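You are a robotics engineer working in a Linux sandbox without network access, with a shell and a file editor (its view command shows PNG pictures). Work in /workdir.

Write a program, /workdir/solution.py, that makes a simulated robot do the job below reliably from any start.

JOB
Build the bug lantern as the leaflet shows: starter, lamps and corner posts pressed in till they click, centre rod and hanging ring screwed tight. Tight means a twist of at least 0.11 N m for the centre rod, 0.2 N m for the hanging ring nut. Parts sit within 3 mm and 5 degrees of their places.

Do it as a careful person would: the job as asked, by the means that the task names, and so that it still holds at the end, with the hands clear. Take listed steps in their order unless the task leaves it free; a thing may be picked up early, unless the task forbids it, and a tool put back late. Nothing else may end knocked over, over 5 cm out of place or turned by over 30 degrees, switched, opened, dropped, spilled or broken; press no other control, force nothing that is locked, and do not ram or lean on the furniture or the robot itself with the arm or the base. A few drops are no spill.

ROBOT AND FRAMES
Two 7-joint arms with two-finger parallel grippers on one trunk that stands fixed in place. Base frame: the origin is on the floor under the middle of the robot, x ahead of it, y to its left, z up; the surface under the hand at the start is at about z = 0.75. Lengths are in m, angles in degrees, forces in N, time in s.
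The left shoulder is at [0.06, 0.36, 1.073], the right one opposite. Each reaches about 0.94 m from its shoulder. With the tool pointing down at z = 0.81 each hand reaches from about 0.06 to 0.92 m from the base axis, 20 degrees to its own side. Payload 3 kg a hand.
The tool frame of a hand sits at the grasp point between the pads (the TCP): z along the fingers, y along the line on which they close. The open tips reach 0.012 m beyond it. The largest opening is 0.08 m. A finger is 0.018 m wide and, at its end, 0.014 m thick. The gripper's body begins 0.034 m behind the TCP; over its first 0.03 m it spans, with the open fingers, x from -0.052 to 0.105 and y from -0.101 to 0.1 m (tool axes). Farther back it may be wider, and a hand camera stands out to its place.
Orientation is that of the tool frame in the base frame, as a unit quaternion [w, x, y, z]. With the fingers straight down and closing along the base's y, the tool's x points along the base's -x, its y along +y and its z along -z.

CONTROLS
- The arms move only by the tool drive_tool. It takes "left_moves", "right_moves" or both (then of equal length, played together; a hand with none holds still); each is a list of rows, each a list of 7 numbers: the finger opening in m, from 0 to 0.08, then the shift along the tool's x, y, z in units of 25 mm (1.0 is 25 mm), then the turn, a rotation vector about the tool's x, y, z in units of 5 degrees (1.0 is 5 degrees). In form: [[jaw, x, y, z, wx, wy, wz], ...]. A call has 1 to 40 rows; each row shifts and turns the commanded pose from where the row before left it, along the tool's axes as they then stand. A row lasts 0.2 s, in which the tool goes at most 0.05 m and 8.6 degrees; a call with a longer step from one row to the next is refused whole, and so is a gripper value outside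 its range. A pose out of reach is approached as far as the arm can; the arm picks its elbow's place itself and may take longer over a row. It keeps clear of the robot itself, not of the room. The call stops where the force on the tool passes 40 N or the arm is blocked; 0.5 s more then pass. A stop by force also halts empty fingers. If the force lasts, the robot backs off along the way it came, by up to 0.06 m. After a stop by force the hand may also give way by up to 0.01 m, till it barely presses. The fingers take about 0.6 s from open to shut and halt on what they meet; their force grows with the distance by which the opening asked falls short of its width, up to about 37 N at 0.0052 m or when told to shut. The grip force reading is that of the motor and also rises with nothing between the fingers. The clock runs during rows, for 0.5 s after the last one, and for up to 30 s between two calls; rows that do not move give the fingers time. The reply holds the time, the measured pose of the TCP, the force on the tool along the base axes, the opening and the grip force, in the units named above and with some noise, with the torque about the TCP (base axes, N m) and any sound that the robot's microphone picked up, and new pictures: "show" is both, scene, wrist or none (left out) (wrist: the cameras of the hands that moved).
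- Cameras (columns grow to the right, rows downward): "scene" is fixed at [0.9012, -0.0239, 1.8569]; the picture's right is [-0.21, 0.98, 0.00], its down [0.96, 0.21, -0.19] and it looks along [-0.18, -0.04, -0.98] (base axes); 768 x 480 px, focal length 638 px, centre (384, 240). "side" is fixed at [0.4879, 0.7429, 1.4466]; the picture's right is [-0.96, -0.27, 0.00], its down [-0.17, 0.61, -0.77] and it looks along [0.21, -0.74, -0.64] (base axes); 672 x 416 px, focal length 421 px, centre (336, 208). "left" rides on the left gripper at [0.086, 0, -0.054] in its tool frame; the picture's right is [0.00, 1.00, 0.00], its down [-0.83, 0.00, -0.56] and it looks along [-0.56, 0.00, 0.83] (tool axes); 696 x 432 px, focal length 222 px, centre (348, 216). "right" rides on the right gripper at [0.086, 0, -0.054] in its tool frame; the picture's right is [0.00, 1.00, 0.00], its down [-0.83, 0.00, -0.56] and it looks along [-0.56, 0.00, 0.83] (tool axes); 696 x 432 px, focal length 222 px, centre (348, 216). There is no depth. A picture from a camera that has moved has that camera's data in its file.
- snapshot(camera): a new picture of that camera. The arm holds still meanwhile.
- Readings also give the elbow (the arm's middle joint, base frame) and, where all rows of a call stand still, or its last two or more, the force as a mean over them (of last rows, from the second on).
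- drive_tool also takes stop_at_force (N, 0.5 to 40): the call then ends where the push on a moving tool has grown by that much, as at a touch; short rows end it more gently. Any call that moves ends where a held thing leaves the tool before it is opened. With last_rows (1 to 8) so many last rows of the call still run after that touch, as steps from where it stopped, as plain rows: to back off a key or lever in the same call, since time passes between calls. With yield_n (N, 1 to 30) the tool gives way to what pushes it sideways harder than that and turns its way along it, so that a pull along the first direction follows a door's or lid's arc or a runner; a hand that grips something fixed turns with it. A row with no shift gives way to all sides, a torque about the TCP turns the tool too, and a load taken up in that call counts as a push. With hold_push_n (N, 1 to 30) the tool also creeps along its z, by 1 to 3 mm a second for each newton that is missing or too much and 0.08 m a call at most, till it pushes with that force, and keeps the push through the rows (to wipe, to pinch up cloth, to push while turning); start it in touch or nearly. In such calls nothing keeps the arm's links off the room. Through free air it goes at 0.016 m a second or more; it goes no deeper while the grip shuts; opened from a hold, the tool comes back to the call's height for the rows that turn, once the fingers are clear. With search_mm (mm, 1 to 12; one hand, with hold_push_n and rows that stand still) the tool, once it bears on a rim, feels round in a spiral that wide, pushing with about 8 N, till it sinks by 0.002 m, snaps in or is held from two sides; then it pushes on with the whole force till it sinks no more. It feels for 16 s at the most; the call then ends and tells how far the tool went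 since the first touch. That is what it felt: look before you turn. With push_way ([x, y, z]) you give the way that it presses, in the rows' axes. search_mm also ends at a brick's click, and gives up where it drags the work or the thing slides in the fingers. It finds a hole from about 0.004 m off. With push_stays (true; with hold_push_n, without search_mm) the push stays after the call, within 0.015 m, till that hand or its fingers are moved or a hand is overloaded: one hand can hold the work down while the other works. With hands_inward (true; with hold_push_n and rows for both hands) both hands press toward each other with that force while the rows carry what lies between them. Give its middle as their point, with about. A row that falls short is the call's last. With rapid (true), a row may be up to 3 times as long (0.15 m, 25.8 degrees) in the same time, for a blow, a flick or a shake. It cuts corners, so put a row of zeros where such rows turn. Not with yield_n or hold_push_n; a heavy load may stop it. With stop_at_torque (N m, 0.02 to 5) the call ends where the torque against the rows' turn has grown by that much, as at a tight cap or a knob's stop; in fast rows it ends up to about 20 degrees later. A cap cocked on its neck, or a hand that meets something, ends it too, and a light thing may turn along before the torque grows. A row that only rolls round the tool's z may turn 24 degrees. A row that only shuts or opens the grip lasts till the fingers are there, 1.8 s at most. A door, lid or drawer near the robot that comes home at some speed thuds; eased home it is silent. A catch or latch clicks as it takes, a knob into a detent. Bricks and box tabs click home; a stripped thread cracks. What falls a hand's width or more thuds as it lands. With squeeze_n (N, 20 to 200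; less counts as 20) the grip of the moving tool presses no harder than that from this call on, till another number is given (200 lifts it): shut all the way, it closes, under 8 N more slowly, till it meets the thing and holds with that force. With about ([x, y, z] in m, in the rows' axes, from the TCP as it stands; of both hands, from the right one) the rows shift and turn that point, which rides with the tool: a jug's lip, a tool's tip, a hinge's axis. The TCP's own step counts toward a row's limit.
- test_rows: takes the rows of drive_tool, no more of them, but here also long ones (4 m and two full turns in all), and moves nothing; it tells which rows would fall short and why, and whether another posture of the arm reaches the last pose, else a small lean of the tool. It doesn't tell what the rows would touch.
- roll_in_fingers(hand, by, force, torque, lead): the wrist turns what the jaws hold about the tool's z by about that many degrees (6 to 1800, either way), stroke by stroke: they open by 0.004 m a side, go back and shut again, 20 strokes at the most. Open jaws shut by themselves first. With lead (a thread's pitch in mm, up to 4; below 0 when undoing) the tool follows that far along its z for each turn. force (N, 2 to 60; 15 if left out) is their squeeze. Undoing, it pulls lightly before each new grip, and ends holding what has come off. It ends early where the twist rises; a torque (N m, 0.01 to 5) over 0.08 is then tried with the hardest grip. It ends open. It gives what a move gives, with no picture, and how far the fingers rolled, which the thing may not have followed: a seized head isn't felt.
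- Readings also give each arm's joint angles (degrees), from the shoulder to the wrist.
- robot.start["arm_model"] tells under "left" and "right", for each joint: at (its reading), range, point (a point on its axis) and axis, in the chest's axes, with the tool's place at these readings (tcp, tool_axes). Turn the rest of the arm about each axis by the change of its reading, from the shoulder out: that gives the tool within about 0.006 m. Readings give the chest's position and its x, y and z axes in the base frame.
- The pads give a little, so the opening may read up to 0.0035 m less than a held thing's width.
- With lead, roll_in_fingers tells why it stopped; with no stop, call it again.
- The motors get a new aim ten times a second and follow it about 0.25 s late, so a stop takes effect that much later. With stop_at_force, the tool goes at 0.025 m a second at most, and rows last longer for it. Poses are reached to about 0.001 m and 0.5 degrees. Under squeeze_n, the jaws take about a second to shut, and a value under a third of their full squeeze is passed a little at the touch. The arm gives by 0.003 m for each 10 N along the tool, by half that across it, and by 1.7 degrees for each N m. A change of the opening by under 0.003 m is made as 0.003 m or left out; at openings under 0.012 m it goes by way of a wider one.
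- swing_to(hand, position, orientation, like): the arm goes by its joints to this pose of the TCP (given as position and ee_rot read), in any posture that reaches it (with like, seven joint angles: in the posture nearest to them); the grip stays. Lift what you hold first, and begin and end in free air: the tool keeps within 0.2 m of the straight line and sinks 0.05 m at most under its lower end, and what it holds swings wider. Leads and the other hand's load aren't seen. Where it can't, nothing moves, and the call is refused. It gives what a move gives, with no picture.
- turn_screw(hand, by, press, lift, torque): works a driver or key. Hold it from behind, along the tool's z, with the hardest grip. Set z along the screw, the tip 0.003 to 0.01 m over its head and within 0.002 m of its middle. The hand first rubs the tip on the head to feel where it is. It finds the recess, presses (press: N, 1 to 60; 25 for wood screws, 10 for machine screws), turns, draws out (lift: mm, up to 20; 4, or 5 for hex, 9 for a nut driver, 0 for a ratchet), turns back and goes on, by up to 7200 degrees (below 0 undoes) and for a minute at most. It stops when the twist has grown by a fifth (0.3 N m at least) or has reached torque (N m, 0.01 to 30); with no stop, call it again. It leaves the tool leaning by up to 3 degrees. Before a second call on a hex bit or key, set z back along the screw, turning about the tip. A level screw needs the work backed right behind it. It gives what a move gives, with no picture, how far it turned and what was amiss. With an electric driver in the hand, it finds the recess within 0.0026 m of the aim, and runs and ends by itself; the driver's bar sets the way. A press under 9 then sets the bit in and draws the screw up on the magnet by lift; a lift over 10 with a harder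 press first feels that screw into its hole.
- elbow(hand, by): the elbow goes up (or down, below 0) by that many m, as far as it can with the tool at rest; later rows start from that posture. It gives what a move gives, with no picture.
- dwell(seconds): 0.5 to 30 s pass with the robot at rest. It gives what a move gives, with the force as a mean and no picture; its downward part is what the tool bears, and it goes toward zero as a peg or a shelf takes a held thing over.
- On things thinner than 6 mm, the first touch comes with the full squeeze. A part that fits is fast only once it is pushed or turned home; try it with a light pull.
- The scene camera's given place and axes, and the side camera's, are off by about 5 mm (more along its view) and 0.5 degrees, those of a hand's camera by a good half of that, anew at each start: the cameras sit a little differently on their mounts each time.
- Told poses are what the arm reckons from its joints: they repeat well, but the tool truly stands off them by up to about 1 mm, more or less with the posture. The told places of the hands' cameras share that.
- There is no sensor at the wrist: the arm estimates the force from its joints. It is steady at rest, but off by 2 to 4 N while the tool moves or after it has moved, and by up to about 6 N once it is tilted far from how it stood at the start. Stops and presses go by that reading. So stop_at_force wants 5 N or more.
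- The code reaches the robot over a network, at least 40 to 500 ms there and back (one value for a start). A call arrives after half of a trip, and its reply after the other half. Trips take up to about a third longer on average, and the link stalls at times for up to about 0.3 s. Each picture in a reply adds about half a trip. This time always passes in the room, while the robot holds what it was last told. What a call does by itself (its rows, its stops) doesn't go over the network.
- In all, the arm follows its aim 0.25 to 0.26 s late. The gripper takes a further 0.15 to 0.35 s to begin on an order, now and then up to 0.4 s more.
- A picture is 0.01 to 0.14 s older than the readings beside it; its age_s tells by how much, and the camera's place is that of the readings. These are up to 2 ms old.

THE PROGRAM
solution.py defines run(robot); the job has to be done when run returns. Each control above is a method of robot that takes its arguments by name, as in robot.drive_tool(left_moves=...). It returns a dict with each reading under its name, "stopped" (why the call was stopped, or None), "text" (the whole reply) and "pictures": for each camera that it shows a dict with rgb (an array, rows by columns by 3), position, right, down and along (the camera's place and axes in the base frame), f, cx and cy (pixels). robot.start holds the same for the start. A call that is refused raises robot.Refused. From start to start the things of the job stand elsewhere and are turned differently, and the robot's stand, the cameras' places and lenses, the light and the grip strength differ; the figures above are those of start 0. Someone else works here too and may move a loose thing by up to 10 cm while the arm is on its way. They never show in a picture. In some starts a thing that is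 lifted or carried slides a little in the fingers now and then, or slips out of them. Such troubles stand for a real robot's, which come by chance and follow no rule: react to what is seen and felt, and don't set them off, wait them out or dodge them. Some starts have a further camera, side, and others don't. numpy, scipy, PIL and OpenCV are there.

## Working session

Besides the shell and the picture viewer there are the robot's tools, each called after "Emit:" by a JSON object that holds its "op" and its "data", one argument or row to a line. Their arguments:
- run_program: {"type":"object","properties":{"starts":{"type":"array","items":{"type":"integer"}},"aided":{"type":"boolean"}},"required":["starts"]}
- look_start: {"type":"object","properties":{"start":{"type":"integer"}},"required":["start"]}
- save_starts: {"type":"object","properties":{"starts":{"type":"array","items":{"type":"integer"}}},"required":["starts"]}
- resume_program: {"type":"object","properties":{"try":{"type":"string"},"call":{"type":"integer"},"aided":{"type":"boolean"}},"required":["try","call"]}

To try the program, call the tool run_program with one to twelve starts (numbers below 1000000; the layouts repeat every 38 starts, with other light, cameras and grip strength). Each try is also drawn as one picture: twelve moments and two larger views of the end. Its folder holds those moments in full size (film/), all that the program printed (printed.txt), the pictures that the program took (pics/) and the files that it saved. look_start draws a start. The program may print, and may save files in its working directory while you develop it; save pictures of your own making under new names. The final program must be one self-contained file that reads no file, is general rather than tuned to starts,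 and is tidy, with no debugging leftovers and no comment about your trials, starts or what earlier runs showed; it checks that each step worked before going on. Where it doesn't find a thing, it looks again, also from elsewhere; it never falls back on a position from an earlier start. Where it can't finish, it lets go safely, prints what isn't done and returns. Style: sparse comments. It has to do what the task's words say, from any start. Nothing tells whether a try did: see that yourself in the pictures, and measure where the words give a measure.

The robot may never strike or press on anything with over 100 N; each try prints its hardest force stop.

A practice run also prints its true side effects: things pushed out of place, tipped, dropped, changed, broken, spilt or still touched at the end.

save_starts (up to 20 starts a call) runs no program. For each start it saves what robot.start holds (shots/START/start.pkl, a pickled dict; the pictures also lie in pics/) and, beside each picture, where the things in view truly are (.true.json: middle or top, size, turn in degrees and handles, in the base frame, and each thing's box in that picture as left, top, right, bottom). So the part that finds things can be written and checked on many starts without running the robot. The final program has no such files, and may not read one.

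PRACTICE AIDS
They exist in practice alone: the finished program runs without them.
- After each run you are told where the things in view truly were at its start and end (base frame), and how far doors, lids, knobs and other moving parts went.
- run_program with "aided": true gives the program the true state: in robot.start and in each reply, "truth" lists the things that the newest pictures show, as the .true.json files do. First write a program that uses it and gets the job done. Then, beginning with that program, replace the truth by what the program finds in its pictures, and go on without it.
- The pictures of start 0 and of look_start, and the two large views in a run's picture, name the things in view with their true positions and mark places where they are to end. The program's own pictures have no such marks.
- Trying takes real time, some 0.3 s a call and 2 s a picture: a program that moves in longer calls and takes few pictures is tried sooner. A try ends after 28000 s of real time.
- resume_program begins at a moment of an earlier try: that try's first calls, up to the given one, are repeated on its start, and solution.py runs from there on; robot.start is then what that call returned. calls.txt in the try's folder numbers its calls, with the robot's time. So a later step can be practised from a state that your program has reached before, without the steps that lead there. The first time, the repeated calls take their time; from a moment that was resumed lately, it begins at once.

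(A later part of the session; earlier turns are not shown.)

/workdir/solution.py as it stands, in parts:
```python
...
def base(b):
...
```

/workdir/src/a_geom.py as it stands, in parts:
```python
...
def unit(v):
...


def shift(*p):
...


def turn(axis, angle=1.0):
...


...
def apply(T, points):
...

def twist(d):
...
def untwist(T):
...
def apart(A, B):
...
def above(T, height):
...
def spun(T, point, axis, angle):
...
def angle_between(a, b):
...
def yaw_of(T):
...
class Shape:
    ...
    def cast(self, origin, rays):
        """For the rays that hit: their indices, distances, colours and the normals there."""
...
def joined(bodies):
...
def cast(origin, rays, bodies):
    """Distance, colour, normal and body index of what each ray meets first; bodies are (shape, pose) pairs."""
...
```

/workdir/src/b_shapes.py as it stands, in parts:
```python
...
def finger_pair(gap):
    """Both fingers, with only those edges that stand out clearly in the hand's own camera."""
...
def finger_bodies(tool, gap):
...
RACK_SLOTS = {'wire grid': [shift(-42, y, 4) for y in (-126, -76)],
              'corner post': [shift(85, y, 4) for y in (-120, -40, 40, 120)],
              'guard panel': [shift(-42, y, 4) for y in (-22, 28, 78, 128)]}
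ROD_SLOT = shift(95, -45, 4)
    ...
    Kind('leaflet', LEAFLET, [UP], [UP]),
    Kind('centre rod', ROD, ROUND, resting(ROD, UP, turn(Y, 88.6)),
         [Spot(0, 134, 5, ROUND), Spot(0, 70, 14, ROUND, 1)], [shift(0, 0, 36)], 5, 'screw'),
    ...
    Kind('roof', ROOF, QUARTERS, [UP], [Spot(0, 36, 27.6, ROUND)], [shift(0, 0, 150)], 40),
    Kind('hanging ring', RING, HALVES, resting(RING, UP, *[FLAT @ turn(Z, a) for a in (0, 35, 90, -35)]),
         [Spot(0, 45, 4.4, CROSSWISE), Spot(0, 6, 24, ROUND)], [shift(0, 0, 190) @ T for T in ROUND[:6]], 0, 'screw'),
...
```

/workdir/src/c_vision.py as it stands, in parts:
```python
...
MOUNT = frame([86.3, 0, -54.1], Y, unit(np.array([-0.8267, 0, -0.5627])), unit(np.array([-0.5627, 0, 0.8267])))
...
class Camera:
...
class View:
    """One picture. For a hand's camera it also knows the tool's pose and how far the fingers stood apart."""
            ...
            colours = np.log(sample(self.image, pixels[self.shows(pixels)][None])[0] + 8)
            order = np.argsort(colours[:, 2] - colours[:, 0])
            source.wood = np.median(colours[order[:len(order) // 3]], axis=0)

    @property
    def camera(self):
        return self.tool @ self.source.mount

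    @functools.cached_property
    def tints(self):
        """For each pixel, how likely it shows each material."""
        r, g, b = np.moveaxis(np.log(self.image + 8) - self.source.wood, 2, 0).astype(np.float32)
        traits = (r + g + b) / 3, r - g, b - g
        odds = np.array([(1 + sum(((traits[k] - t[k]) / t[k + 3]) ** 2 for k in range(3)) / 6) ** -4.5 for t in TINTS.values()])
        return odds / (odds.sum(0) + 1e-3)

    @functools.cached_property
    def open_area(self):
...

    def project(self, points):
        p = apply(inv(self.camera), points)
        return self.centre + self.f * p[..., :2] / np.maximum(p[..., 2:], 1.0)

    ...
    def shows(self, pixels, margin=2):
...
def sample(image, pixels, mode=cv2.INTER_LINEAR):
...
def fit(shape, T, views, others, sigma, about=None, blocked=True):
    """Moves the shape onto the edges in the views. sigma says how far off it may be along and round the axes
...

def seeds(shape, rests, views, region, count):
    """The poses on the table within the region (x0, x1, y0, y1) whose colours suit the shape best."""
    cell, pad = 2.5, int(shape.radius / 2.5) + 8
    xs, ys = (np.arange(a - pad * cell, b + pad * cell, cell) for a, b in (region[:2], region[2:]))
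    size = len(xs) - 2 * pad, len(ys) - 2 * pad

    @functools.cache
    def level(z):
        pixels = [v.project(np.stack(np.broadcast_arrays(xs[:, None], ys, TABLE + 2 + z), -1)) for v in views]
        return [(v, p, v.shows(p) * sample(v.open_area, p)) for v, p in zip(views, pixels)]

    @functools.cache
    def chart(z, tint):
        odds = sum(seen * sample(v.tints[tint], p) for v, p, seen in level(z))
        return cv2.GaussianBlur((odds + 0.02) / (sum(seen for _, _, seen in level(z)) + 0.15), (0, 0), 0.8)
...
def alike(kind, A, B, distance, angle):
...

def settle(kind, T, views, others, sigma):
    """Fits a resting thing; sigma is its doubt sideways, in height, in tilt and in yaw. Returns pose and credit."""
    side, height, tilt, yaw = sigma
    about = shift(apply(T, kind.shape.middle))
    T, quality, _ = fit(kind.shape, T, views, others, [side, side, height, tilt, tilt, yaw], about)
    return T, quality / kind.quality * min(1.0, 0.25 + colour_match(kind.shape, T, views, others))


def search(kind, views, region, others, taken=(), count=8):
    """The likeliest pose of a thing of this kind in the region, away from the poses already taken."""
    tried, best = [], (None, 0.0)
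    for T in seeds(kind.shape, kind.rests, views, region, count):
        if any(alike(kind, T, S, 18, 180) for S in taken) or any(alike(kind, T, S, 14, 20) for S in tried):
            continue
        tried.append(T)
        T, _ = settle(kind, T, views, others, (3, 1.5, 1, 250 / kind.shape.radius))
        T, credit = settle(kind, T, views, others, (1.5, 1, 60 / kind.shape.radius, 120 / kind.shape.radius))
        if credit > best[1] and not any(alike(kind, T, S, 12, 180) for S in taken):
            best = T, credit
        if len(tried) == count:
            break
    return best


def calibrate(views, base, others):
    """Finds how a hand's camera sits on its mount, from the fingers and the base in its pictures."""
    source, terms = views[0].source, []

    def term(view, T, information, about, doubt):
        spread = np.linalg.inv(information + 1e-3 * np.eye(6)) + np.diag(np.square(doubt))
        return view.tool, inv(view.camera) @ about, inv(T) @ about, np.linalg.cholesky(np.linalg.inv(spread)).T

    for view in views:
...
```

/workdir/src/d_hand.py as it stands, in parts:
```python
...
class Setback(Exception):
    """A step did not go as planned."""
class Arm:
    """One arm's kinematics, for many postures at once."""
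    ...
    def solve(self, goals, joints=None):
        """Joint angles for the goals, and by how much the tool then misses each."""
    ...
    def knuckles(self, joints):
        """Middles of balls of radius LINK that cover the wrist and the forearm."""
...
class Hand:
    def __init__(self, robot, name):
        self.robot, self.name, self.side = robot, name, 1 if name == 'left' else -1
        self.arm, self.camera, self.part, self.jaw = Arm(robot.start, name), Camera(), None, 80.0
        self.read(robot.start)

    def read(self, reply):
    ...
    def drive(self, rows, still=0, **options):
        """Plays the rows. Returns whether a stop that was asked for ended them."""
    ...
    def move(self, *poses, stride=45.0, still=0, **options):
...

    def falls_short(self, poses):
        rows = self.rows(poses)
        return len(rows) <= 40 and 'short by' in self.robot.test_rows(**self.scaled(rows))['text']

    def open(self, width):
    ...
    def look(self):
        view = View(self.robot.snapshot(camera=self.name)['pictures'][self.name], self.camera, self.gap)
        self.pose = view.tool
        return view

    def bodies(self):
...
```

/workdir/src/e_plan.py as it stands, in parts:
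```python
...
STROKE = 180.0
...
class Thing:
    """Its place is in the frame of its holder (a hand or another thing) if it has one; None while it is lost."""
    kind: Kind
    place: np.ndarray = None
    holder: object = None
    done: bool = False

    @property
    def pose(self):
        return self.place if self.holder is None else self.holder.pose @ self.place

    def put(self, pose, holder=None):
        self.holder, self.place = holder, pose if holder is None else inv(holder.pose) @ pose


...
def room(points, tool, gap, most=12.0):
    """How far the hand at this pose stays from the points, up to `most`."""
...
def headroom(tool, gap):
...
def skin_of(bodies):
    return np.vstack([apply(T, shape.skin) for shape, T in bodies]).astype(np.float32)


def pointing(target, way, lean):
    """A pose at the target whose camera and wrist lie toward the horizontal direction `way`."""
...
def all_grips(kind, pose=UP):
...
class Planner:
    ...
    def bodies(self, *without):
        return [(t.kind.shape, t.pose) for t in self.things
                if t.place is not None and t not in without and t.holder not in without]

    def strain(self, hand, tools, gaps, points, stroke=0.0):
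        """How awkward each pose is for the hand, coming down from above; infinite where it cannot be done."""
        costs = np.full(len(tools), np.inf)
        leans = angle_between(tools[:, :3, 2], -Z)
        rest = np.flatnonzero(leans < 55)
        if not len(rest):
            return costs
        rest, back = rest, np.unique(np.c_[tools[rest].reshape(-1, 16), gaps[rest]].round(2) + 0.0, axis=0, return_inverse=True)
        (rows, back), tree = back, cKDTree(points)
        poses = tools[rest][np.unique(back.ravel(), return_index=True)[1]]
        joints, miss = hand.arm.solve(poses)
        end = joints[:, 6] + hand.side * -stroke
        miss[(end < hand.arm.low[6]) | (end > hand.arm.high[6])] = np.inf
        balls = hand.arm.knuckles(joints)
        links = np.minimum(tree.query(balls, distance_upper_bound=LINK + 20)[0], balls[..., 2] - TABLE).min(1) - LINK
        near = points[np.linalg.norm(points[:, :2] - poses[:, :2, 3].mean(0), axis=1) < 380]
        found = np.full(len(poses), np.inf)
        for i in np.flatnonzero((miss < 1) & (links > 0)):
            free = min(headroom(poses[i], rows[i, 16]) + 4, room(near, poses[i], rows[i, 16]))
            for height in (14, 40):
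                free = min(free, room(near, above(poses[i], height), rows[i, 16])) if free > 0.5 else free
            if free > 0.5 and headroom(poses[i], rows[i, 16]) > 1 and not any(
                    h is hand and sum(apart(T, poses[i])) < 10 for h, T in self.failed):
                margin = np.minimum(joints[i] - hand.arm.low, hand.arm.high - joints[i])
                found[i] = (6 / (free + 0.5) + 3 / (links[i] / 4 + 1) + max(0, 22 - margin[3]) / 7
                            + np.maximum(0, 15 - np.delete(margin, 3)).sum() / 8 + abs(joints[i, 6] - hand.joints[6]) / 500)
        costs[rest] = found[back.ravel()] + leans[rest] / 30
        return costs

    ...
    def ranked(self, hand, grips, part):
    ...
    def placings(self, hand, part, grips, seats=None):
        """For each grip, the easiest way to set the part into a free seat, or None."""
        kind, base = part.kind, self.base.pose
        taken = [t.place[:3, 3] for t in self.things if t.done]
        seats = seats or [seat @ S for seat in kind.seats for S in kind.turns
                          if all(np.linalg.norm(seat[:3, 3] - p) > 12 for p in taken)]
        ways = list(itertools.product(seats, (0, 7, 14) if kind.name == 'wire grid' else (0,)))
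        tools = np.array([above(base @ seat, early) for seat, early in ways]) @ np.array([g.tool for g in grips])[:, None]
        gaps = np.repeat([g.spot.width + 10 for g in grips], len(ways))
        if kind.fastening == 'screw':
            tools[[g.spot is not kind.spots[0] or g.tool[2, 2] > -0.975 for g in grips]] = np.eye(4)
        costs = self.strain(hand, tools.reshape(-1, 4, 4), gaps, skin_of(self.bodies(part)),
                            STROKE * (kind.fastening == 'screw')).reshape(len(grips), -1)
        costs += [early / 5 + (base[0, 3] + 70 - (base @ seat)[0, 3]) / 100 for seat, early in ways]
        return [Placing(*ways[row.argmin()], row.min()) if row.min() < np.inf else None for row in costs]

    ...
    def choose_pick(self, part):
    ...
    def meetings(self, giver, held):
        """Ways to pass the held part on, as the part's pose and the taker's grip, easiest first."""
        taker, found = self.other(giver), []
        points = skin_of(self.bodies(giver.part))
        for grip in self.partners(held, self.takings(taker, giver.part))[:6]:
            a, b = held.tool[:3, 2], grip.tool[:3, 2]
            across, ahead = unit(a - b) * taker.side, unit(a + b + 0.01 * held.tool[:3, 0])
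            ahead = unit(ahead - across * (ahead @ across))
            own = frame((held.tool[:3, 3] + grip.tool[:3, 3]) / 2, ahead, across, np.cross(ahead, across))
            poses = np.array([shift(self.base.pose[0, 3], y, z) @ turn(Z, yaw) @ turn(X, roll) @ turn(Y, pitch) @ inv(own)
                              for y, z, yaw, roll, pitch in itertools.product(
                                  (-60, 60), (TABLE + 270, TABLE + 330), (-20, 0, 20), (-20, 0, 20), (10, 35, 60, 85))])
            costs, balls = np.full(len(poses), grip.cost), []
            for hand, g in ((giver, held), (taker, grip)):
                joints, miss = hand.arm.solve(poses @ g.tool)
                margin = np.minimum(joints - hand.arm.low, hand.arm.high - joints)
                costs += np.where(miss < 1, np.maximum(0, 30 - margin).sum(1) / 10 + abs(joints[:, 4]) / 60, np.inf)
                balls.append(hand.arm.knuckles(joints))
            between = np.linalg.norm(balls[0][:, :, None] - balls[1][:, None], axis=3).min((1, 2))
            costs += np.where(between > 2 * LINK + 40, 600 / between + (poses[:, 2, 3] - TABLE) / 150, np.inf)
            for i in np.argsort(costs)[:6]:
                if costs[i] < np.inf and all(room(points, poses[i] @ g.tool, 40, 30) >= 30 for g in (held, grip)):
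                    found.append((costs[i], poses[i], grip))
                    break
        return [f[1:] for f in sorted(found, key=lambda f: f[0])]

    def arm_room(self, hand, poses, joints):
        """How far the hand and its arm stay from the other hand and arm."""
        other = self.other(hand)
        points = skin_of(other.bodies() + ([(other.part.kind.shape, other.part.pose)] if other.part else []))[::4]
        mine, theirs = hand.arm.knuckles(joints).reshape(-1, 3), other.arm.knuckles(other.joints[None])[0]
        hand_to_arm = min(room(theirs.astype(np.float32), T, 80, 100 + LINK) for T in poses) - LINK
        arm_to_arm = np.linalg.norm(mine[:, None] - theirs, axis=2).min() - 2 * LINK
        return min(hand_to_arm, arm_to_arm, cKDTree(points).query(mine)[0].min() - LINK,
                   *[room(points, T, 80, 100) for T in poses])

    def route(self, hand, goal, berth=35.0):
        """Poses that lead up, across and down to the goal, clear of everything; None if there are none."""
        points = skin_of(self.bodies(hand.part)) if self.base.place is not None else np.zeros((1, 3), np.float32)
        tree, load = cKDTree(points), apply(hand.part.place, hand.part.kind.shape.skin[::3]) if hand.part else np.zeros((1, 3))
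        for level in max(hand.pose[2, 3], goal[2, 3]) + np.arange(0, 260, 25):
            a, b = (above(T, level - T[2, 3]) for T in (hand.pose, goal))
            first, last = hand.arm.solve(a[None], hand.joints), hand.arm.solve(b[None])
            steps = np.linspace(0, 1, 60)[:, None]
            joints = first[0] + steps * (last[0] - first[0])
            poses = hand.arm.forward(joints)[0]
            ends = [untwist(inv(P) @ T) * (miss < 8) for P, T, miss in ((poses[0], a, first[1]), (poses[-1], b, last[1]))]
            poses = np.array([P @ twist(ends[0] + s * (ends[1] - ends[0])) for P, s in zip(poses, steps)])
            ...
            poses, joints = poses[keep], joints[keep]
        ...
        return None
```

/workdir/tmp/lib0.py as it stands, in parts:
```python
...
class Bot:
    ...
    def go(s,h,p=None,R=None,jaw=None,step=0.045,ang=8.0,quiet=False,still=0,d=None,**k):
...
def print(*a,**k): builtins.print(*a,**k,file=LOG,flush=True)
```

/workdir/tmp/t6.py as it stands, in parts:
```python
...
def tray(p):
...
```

```bash
cd /workdir; cat > src/f_job.py <<'E'


# ---------------------------------------------------------------- the job

STEPS = {'centre rod': 1, 'starter': 1, 'lamp': 2, 'wire grid': 2, 'corner post': 4, 'guard panel': 4, 'roof': 1,
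         'hanging ring': 1}
AREA = (560, 1000, -600, 640)
LOOKOUTS = ((650, 280), (800, 330), (730, 90))
MISSES = [(0, 0), (0, 0), (1.5, 0), (-1.5, 0), (0, 1.5), (0, -1.5)]
CREDIT = 0.45


class Job(Planner):
    def __init__(self, robot):
        names = ['base', 'rack', 'tray', 'leaflet'] + [name for name, count in STEPS.items() for _ in range(count)]
        super().__init__([Hand(robot, 'left'), Hand(robot, 'right')], [Thing(KINDS[name]) for name in names])
        self.robot, self.parts = robot, self.things[4:]
        self.rack, self.tray, self.leaflet = self.things[1:4]
        for name, slots in {**RACK_SLOTS, 'centre rod': [ROD_SLOT]}.items():
            for part, slot in zip(self.all(name), slots):
                part.holder, part.place = self.rack if name in RACK_SLOTS else self.tray, slot
        self.wholes = {}

    def all(self, name):
        return [part for part in self.parts if part.kind.name == name]

    # ------------------------------------------------------------ seeing

    def whole(self, thing):
        """The thing's kind, with whatever stands in it as part of its shape."""
        contents = tuple(part for part in self.parts if part.holder is thing)
        if contents and self.wholes.get(thing, (None,))[0] != contents:
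            shape = joined([(thing.kind.shape, UP)] + [(part.kind.shape, part.place) for part in contents])
            self.wholes[thing] = contents, replace(thing.kind, shape=shape)
        return self.wholes[thing][1] if contents else thing.kind

    def look(self, hand):
        view = hand.look()
        view.blockers += self.other(hand).bodies()
        log_view(self, hand, view)  # dev
        return view

    def grounded(self, thing, pose):
        """The pose set down flat on the table or in the tray beneath it, if it is nearly so."""
        shape = thing.kind.shape
        middle = apply(pose, shape.middle)
        for rest in thing.kind.rests:
            up = pose[:3, :3] @ rest[2, :3]
            if up[2] > 0.99:
                pose = spun(pose, middle, unit(np.cross(up, Z)), angle_between(up, Z))
        in_tray = thing in self.parts and any((abs(apply(inv(t.pose), middle)[:2]) < [124, 164]).all()
                                              for t in (self.rack, self.tray) if t.place is not None)
        drop = apply(pose, shape.skin)[:, 2].min() - TABLE - 4 * in_tray
        return above(pose, -drop * (drop < 5))

    def refit(self, thing, views, side, yaw):
        """Corrects the pose of a resting thing from the pictures. Returns how well it shows there."""
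        kind, others = self.whole(thing), self.bodies(thing)
        pose, credit = settle(kind, thing.pose, views, others, (side, 0.3, 0.1, yaw))
        log_fit(self, thing, pose, credit)  # dev
        if credit > CREDIT:
            thing.put(pose, thing.holder)
        return credit

    def seek(self, thing, views, region=AREA):
        kind, others = self.whole(thing), self.bodies(thing)
        rivals = [self.rack] if thing is self.tray else self.all(kind.name)
        pose, credit = search(kind, views, region, others, [t.pose for t in rivals if t is not thing and t.known])
        if pose is not None and thing is self.base:
            pose, credit = max((settle(kind, pose @ S, views, others, (1, 0.5, 0.1, 0.5)) for S in HALVES), key=lambda f: f[1])
        log_fit(self, thing, pose, credit, 'seek')  # dev
        if credit > CREDIT:
            thing.put(self.grounded(thing, pose))
            self.refit(thing, views, 1.5, 100 / kind.shape.radius)
        return credit > CREDIT

    def look_from(self, hand, x, y, height=240):
        shoulder = hand.arm.points[0][:2]
        reach = np.array([x, y]) - shoulder
        hand.jaw = hand.jaw if hand.part else 80
        self.travel(hand, pointing([*(shoulder + reach * min(1, 750 / np.linalg.norm(reach))), TABLE + height], -X, 0))
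        return self.look(hand)

    def look_round(self, offset=0.0):
        middle = self.base.pose[1, 3] if self.base.known else 0.0
        views = []
        for hand in self.hands:
            views += [self.look_from(hand, x + offset, middle + hand.side * (y + offset)) for x, y in LOOKOUTS]
            self.park(hand)
        return views

    def survey(self):
        first = [View(self.robot.start['pictures'][hand.name], hand.camera, hand.gap) for hand in self.hands]
        for view in first:
            calibrate([view])
        self.seek(self.base, first)
        views = self.look_round() + first
        if not self.seek(self.base, views):
            self.find(self.base)
        for hand in self.hands:
            calibrate([view for view in views if view.source is hand.camera], self.base.pose)
        self.refit(self.base, views, 2, 1)
        log_mounts(self)  # dev
        for thing in (self.rack, self.tray):
            if not self.seek(thing, views):
                self.find(thing)
        self.seek(self.leaflet, views, (self.base.pose[0, 3] + 150, 1150, -300, 400))
        for name in ('roof', 'lamp', 'starter', 'hanging ring'):
            for part in self.all(name):
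                self.seek(part, views)

    def find(self, thing, near=None):
        """Looks for a thing round its last place, and then all over the table."""
        thing.place, thing.holder = None, None
        if near is not None:
            x, y = near[:2, 3]
            hand = self.hands[int(y < (self.base.pose[1, 3] if self.base.known else 0))]
            views = [self.look_from(hand, x + dx, y + dy) for dx, dy in ((-40, -70), (30, 70))]
            if self.seek(thing, views, (x - 140, x + 140, y - 140, y + 140)):
                return
        for offset in (-30, 30):
            if self.seek(thing, self.look_round(offset)):
                return
        raise Setback(f'the {thing.kind.name} is nowhere to be seen')

    def confirm(self, thing, views):
        """Makes sure that a thing is still where it was seen, and finds it if it is not."""
        if thing.holder:
            seen = self.refit(thing.holder, views, 3, 1) > CREDIT
        else:
            seen = any(self.refit(thing, views, side, 60 * side / thing.kind.shape.radius) > CREDIT for side in (3, 8))
        if not seen:
            self.find(thing.holder or thing, (thing.holder or thing).pose)
            raise Setback(f'the {thing.kind.name} had moved')

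    def sight(self, hand, views, loose=False):
        """Measures how the part lies in the fingers."""
        part = hand.part
        shape, others = part.kind.shape, self.bodies(part)
        fits = [fit(shape, part.pose, views, others, sigma, hand.pose)[:2]
                for sigma in ([1.2, 0.4, 1.2, 0.6, 1.2, 0.6], [4, 0.7, 6, 1, 7, 1]) + ([4, 2, 4, 8, 6, 10],) * loose]
        log_sight(self, hand, fits)  # dev
        pose, quality = max(((T, quality - 0.05 * k) for k, (T, quality) in enumerate(fits)), key=lambda f: f[1])
        if quality > 0.2:
            part.put(pose, hand)
        hand.grip = replace(hand.grip, tool=inv(part.place))

    # ------------------------------------------------------------ moving

    def travel(self, hand, goal, berth=35.0):
        path = self.route(hand, goal, berth)
        if path is None:
            self.park(self.other(hand))
            path = self.route(hand, goal, berth)
        if path is None:
            raise Setback(f'the {hand.name} hand has no free way')
        hand.move(*path, still=2)
        if apart(hand.pose, goal)[0] > 6:
            hand.swing(goal)

    def park(self, hand):
        path = self.route(hand, pointing([560, hand.side * 380, TABLE + 290], -X, 0), 0.0)
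        if path:
            hand.move(*path)

    def watcher(self, worker, goal):
        """Brings the other hand's camera to where it sees the lantern from the side. Returns that hand, or None."""
        hand = self.other(worker)
        ways = [apply(turn(Z, -hand.side * angle), -X) for angle in (60, 85, 35)]
        stands = [pointing(self.base.pose[:3, 3] + r * way + 200 * Z, way, 30) for r in (230, 290) for way in ways]
        work = worker.arm.solve(goal[None], worker.joints)[0]
        for stand in sorted(stands, key=lambda T: apart(T, hand.pose)[0] > 25):
            joints, miss = hand.arm.solve(stand[None])
            if miss[0] < 1 and self.arm_room(worker, [goal], work, (stand, joints[0])) > 35:
                if apart(stand, hand.pose)[0] < 25:
                    return hand
                path = self.route(hand, stand)
                if path:
                    hand.jaw = 80
                    hand.move(*path, still=2)
                    return hand
        self.park(hand)
        return None

    # ------------------------------------------------------------ taking

    def close_on(self, hand, part, grip):
        goal = part.pose @ grip.tool
        hand.open(0)
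        if not max(1.2, grip.spot.width - 4) < hand.gap < grip.spot.width + 4 + abs(grip.skew) / 2:
            note('bad gap', hand.gap)  # dev
            hand.open(grip.opening + 6)
            hand.move(hand.pose @ shift(0, 0, -50))
            raise Setback(f'the jaws missed the {part.kind.name}')
        error = twist(untwist(inv(hand.pose) @ goal) * [1, 0, 1, 0, 1, 0])
        part.place, part.holder = error @ inv(spun(goal, goal[:3, 3], Z, -grip.skew)) @ part.pose, hand
        hand.part, hand.grip = part, replace(grip, tool=inv(part.place))

    def pick(self, part):
        hand, grip = self.choose_pick(part)
        log_pick(self, hand, part, grip)  # dev
        over = above(part.pose @ grip.tool, 55)
        hand.jaw = 80 if room(skin_of(self.bodies()), over, 80) > 8 else grip.opening
        self.travel(hand, over)
        self.confirm(part, [self.look(hand)])
        goal = part.pose @ grip.tool
        if not self.ranked(hand, [grip], part):
            raise Setback(f'the {part.kind.name} lies otherwise than it seemed to')
        if hand.falls_short([above(goal, 45), goal]):
            self.failed.append((hand, goal))
            raise Setback(f'the {part.kind.name} is out of reach')
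        hand.open(grip.opening)
        hand.move(above(goal, 45))
        if self.lower(hand, goal, 0, 2.5, 8) > 2.5:
            self.failed.append((hand, goal))
            hand.move(above(hand.pose, 50))
            raise Setback(f'the fingers met something over the {part.kind.name}')
        self.close_on(hand, part, grip)
        return hand

    def let_go(self, hand, holder=None):
        hand.part.put(hand.part.pose, holder)
        hand.part = None
        hand.open(max(hand.gap + 10, 12))

    def hand_over(self, giver):
        part, taker = giver.part, self.other(giver)
        giver.move(above(giver.pose, 50), still=2)
        self.sight(giver, [self.look(giver)], loose=bool(giver.grip.skew))
        for pose, grip in self.meetings(giver, giver.grip):
            break
        else:
            raise Setback(f'there is no way to pass the {part.kind.name} on')
        log_meeting(self, giver, pose, grip)  # dev
        taker.jaw = 80
        self.travel(taker, pose @ grip.tool @ shift(0, 0, -130))
        self.travel(giver, pose @ giver.grip.tool, 10.0)
        try:
            taker.move(part.pose @ grip.tool @ shift(0, 0, -60), still=2)
            self.sight(giver, [self.look(taker), self.look(giver)], loose=bool(giver.grip.skew))
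            goal = part.pose @ grip.tool
            path = [goal @ shift(0, 0, -d) for d in (45, 0)]
            if room(skin_of(giver.bodies()), goal, grip.opening) < 3 or taker.falls_short(path):
                self.failed.append((taker, pose @ grip.tool))
                raise Setback('the hands would meet')
            taker.open(grip.opening + 6)
            taker.move(path[0])
            taker.move(goal, stop_at_force=8)
            if apart(taker.pose, goal)[0] > 3:
                raise Setback('the hands did not come together')
            self.close_on(taker, part, grip)
            giver.part = None
            giver.open(giver.gap + 16)
        finally:
            for hand in sorted(self.hands, key=lambda h: h.part is not None):
                hand.move(hand.pose @ shift(0, 0, -80))

    # ------------------------------------------------------------ fitting

    def lower(self, hand, goal, beyond, slack, force=6):
        """Comes down to the goal or until something bears. Returns how far above the goal it ended."""
        for _ in range(4):
            before = hand.pose[2, 3]
            stopped = hand.move(above(goal, -beyond), stop_at_force=force)
            if not stopped or hand.pose[2, 3] - goal[2, 3] < slack or before - hand.pose[2, 3] < 1:
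                break
        return hand.pose[2, 3] - goal[2, 3]

    def align_views(self, views):
        """Measures the lantern in the first view, and shifts the other views so that they agree on it."""
        self.confirm(self.base, views[:1])
        kind, pose = self.whole(self.base), self.base.pose
        for view in views[1:]:
            seen, credit = settle(kind, pose, [view], self.bodies(self.base), (1.5, 0.5, 0.1, 0.5))
            note('  watcher', untwist(inv(pose) @ seen), round(credit, 2))  # dev
            if credit > CREDIT:
                view.tool = pose @ inv(seen) @ view.tool

    def line_up(self, hand, watcher, placing):
        """Brings the held part just over its seat. Returns the tool's pose for letting go."""
        part = hand.part
        for _ in range(3):
            views = [self.look(h) for h in (hand, watcher) if h]
            self.align_views(views)
            self.sight(hand, views)
            goal = above(self.base.pose @ placing.seat, placing.early) @ inv(part.place)
            if not self.placings(hand, part, [hand.grip], [placing.seat])[0]:
                raise Setback(f'the {part.kind.name} has shifted in the fingers')
            sideways, angle = np.linalg.norm((goal - hand.pose)[:2, 3]), apart(goal, hand.pose)[1]
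            note('  line up', (goal - hand.pose)[:3, 3], round(angle, 1))  # dev
            hand.move(above(goal, part.kind.depth + 8 - placing.early), still=2)
            if sideways < 2.5 and angle < 2:
                break
        return goal

    def press(self, hand):
        """Pushes the part down until it clicks."""
        start, idle, pushed = hand.pose[2, 3], hand.force[2], 0.0
        while 'snap' not in hand.heard and hand.force[2] - idle < 33 and pushed < 45:
            hand.move(above(hand.pose, -3), stride=1.6)
            pushed += 3
        clicked = 'snap' in hand.heard
        hand.move(above(hand.pose, pushed - (start - hand.pose[2, 3])))
        return clicked

    def screw(self, hand, seat):
        part = hand.part
        centre = (self.base.pose @ seat)[:3, 3]
        grip = min((g for g in all_grips(part.kind) if g.spot is part.kind.spots[0]), key=lambda g: apart(g.tool, hand.grip.tool)[1])
        start = above(self.base.pose @ seat, (part.pose[2, 3] - centre[2])) @ grip.tool
        hand.move(*[above(spun(hand.pose, centre, Z, -a), -a / STROKE) for a in np.arange(7.5, STROKE + 1, 7.5)])
        screw_trial(self, hand, part, start, grip)  # dev

    def insert(self, hand, placing):
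        part, kind = hand.part, hand.part.kind
        goal = self.base.pose @ placing.seat @ inv(part.place)
        log_placing(self, hand, placing)  # dev
        self.travel(hand, above(goal, kind.depth + 20))
        watcher = self.watcher(hand, goal)
        slack = 5 if kind.fastening == 'press' else 2.7
        for miss in MISSES:
            goal = shift(*miss, 0) @ self.line_up(hand, watcher, placing)
            short = self.lower(hand, goal, 0 if placing.early else 3, slack)
            note('  lowered', round(short, 1))  # dev
            if short < slack:
                break
            hand.move(above(goal, max(short, kind.depth) + 8), still=2)
        else:
            raise Setback(f'the {kind.name} does not go in')
        if kind.fastening == 'press' and not self.press(hand):
            note('NO CLICK')  # dev
        if kind.fastening == 'screw':
            self.screw(hand, placing.seat)
        self.let_go(hand, self.base)
        part.place, part.done = above(placing.seat, -6 * (kind.name == 'centre rod')), True
        hand.move(above(hand.pose, 45), still=2)
        log_result(self, hand, watcher, part)  # dev

    def draw_in_base(self):
        """Slides the base to the near end of the gap between the trays, where both hands reach all of it."""
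        middle = (self.rack.pose[:3, 3] + self.tray.pose[:3, 3]) / 2
        pose = self.base.pose
        goal = shift(middle[0] - 55, middle[1], pose[2, 3]) @ turn(Z, 90 * round(yaw_of(pose) / 90))
        if np.linalg.norm((goal - pose)[:2, 3]) < 20:
            return
        hand = self.pick(self.base)
        end = goal @ inv(self.base.place)
        try:
            hand.move(shift((hand.pose - end)[0, 3], 0, 0) @ end, end, stride=12)
        finally:
            self.let_go(hand)
            self.base.put(self.grounded(self.base, self.base.pose))
            hand.move(above(hand.pose, 60), still=2)
        self.confirm(self.base, [self.look(hand)])

    def install(self, part):
        if not part.known:
            self.find(part)
        hand = part.holder if part.holder in self.hands else self.pick(part)
        placing = None if hand.grip.skew else self.placings(hand, part, [hand.grip])[0]
        if placing:
            self.insert(hand, placing)
        else:
            self.hand_over(hand)

    def take_stock(self):
        """After a setback: gives up what has left the fingers and lifts the hands."""
        for hand in self.hands:
            hand.drive([], 2)
            part = hand.part
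            if part and hand.gap < 1.2:
                pose, hand.part = part.pose, None
                part.put(pose)
                hand.open(30)
                self.find(part, pose)

    def persist(self, step, done, tries=8):
        for _ in range(tries):
            try:
                if self.shaken:
                    self.take_stock()
                    self.shaken = False
                step()
                if done():
                    return
            except (Setback, self.robot.Refused) as setback:
                print(f'Setback: {setback}')
                self.shaken = True
        raise Setback('too many setbacks')

    def build(self):
        self.shaken = False
        self.persist(self.survey, lambda: True, 2)
        self.persist(self.draw_in_base, lambda: True, 4)
        for part in self.parts:
            if wanted(part):  # dev
                self.persist(lambda: self.install(part), lambda: part.done)
        for hand in self.hands:
            self.park(hand)


def run(robot):
    Job(robot).build()
E
python3 - <<'E'
s=open('/workdir/src/e_plan.py').read()
s=s.replace('''    def put(self, pose, holder=None):''','''    @property
    def known(self):
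        return self.place is not None and (not isinstance(self.holder, Thing) or self.holder.known)

    def put(self, pose, holder=None):''')
s=s.replace('''        return [(t.kind.shape, t.pose) for t in self.things
                if t.place is not None and t not in without and t.holder not in without]''','''        return [(t.kind.shape, t.pose) for t in self.things if t.known and t not in without and t.holder not in without]''')
s=s.replace("""    return np.vstack([apply(T, shape.skin) for shape, T in bodies]).astype(np.float32)""","""    return np.vstack([apply(T, shape.skin) for shape, T in bodies] or [np.zeros(3)]).astype(np.float32)""")
s=s.replace("""        points = skin_of(self.bodies(hand.part)) if self.base.place is not None else np.zeros((1, 3), np.float32)
""","""        points = skin_of(self.bodies(*[h.part for h in self.hands if h.part]))
""")
s=s.replace('''    def arm_room(self, hand, poses, joints):
        """How far the hand and its arm stay from the other hand and arm."""
        other = self.other(hand)
        points = skin_of(other.bodies() + ([(other.part.kind.shape, other.part.pose)] if other.part else []))[::4]
        mine, theirs = hand.arm.knuckles(joints).reshape(-1, 3), other.arm.knuckles(other.joints[None])[0]
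''','''    def arm_room(self, hand, poses, joints, stance=None):
        """How far the hand and its arm stay from the other one, as that stands or at the given pose and joint angles."""
        other = self.other(hand)
        pose, angles = stance or (other.pose, other.joints)
        load = [(other.part.kind.shape, other.part.pose)] if other.part else []
        points = skin_of([(BODY, pose)] + finger_bodies(pose, other.gap) + load)[::4]
        mine, theirs = hand.arm.knuckles(joints).reshape(-1, 3), other.arm.knuckles(angles[None])[0]
''')
s=s.replace("""            if free > 0.5 and headroom(poses[i], rows[i, 16]) > 1 and not any(
                    h is hand and sum(apart(T, poses[i])) < 10 for h, T in self.failed):""","""            if free > 0.5 and headroom(poses[i], rows[i, 16]) > 1 and not self.has_failed(hand, poses[i]):""")
s=s.replace("""    def strain(self""","""    def has_failed(self, hand, pose):
        return any(h is hand and sum(apart(T, pose)) < 10 for h, T in self.failed)

    def strain(self""")
s=s.replace("""                    found.append((costs[i], poses[i], grip))
""","""                    found += [] if self.has_failed(taker, poses[i] @ grip.tool) else [(costs[i], poses[i], grip)]
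""")
open('/workdir/src/e_plan.py','w').write(s)
s=open('/workdir/src/d_hand.py').read()
s=s.replace("""        self.arm, self.camera, self.part, self.jaw = Arm(robot.start, name), Camera(), None, 80.0
""","""        self.arm, self.camera, self.jaw = Arm(robot.start, name), Camera(), 80.0
        self.part = self.grip = None
""")
s=s.replace("""    def falls_short(""","""    def swing(self, goal):
        x, y, z, w = Rotation.from_matrix(goal[:3, :3]).as_quat().tolist()
        like = self.arm.solve(goal[None])[0][0].tolist()
        self.read(self.robot.swing_to(hand=self.name, position=(goal[:3, 3] / 1000).tolist(), orientation=[w, x, y, z], like=like))
        self.drive([], 2)

    def falls_short(""")
open('/workdir/src/d_hand.py','w').write(s)

s=open('/workdir/src/c_vision.py').read()
a=s.index("    @functools.cached_property\n    def open_area");b=s.index("    def project(")
s=s[:a]+'''    def open_area(self, bodies):
        """For each pixel, whether it sees down to the table or a tray past the hands and these bodies."""
        pixels = np.stack(np.meshgrid(*[np.arange(1.5, n, 4) for n in self.size]), -1)
        rays = self.rays(pixels.reshape(-1, 2))
        depth, _, _, owner = cast(self.camera[:3, 3], rays, self.blockers + bodies)
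        free = (owner < 0) | (self.camera[2, 3] + depth * rays[:, 2] < TABLE + 12)
        return cv2.resize(cv2.erode(free.reshape(pixels.shape[:2]).astype(np.float32), np.ones((2, 2))), tuple(self.size))

'''+s[b:]
s=s.replace("def seeds(shape, rests, views, region, count):","def seeds(shape, rests, views, region, others, count):")
s=s.replace("""    size = len(xs) - 2 * pad, len(ys) - 2 * pad
""","""    size = len(xs) - 2 * pad, len(ys) - 2 * pad
    areas = [view.open_area(others) for view in views]
""")
s=s.replace("return [(v, p, v.shows(p) * sample(v.open_area, p)) for v, p in zip(views, pixels)]","return [(v, p, v.shows(p) * sample(area, p)) for v, p, area in zip(views, pixels, areas)]")
s=s.replace("for T in seeds(kind.shape, kind.rests, views, region, count):","for T in seeds(kind.shape, kind.rests, views, region, others, count):")
s=s.replace("any(alike(kind, T, S, 18, 180) for S in taken) or","any(alike(kind, T, S, spacing, 180) for S in taken) or")
s=s.replace("    tried, best = [], (None, 0.0)\n","    tried, best, spacing = [], (None, 0.0), 8 + np.ptp(kind.shape.skin[:, :2], axis=0).min() / 2\n")
s=s.replace("if credit > best[1] and not any(alike(kind, T, S, 12, 180) for S in taken):","if credit > best[1] and not any(alike(kind, T, S, spacing, 180) for S in taken):")
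s=s.replace('''def settle(kind, T, views, others, sigma):''','''def clearest(views, shape, T, others, count=3):
    """The views that show most of the shape."""
    points = apply(T, shape.skin[RNG.integers(len(shape.skin), size=60)] * 0.9 + 0.1 * shape.middle)

    def merit(view):
        pixels = view.project(points)
        depth, _, _, owner = cast(view.camera[:3, 3], view.rays(pixels), [(shape, T)] + others + view.blockers)
        return ((owner == 0) * view.shows(pixels) / depth).sum()

    return views if len(views) <= count else sorted(views, key=merit)[-count:]


def settle(kind, T, views, others, sigma):''')
s=s.replace("""    about = shift(apply(T, kind.shape.middle))
    T, quality""","""    about, views = shift(apply(T, kind.shape.middle)), clearest(views, kind.shape, T, others)
    T, quality""")
a=s.index("def calibrate(")
s=s[:a]+'''def calibrate(views, base=None):
    """Finds how a hand's camera sits on its mount, from the fingers and, if it is known, the base in its pictures."""
    source, terms = views[0].source, []

    def term(view, T, information, about, doubt):
        spread = np.linalg.inv(information + 1e-3 * np.eye(6)) + np.diag(np.square(doubt))
        return view.tool, inv(view.camera) @ about, inv(T) @ about, np.linalg.cholesky(np.linalg.inv(spread)).T

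    def misses(d):
        mount, moved = MOUNT @ twist(d[:6]), twist(np.r_[d[6:9], 0, 0, d[9]])
        rows = [W @ untwist(inv(tool @ mount @ seen) @ (base @ moved if on_base else tool) @ local)
                for on_base, (tool, seen, local, W) in terms]
        return np.concatenate(rows + [d[:6] / [3, 3, 3, 0.3, 0.3, 0.3], d[6:] / [9, 9, 0.7, 9]])

    for view in views:
        pair, T = finger_pair(view.gap), view.tool
        for sigma in ([3, 3, 3, 0.1, 0.1, 0.1], [1, 1, 1, 0.2, 0.2, 0.2]):
            T, quality, information = fit(pair, T, [view], [], sigma, view.tool, blocked=False)
        if quality > 0.6:
            terms.append((False, term(view, T, information, T, [0.6, 0.15, 0.6, 0.08, 0.5, 0.08])))
        if base is not None:
            about = base @ shift(0, 0, 35)
            T, quality, information = fit(BASE, base, [view], [], [2, 2, 1, 0.25, 0.25, 0.7], about)
            if quality > 0.35:
                terms.append((True, term(view, T, information, T @ shift(0, 0, 35), [0.5, 0.5, 0.5, 0.1, 0.1, 0.1])))
    source.mount = MOUNT @ twist(least_squares(misses, np.zeros(10), loss='soft_l1').x[:6])
'''
open('/workdir/src/c_vision.py','w').write(s)
E
```

```text
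(no output)
```

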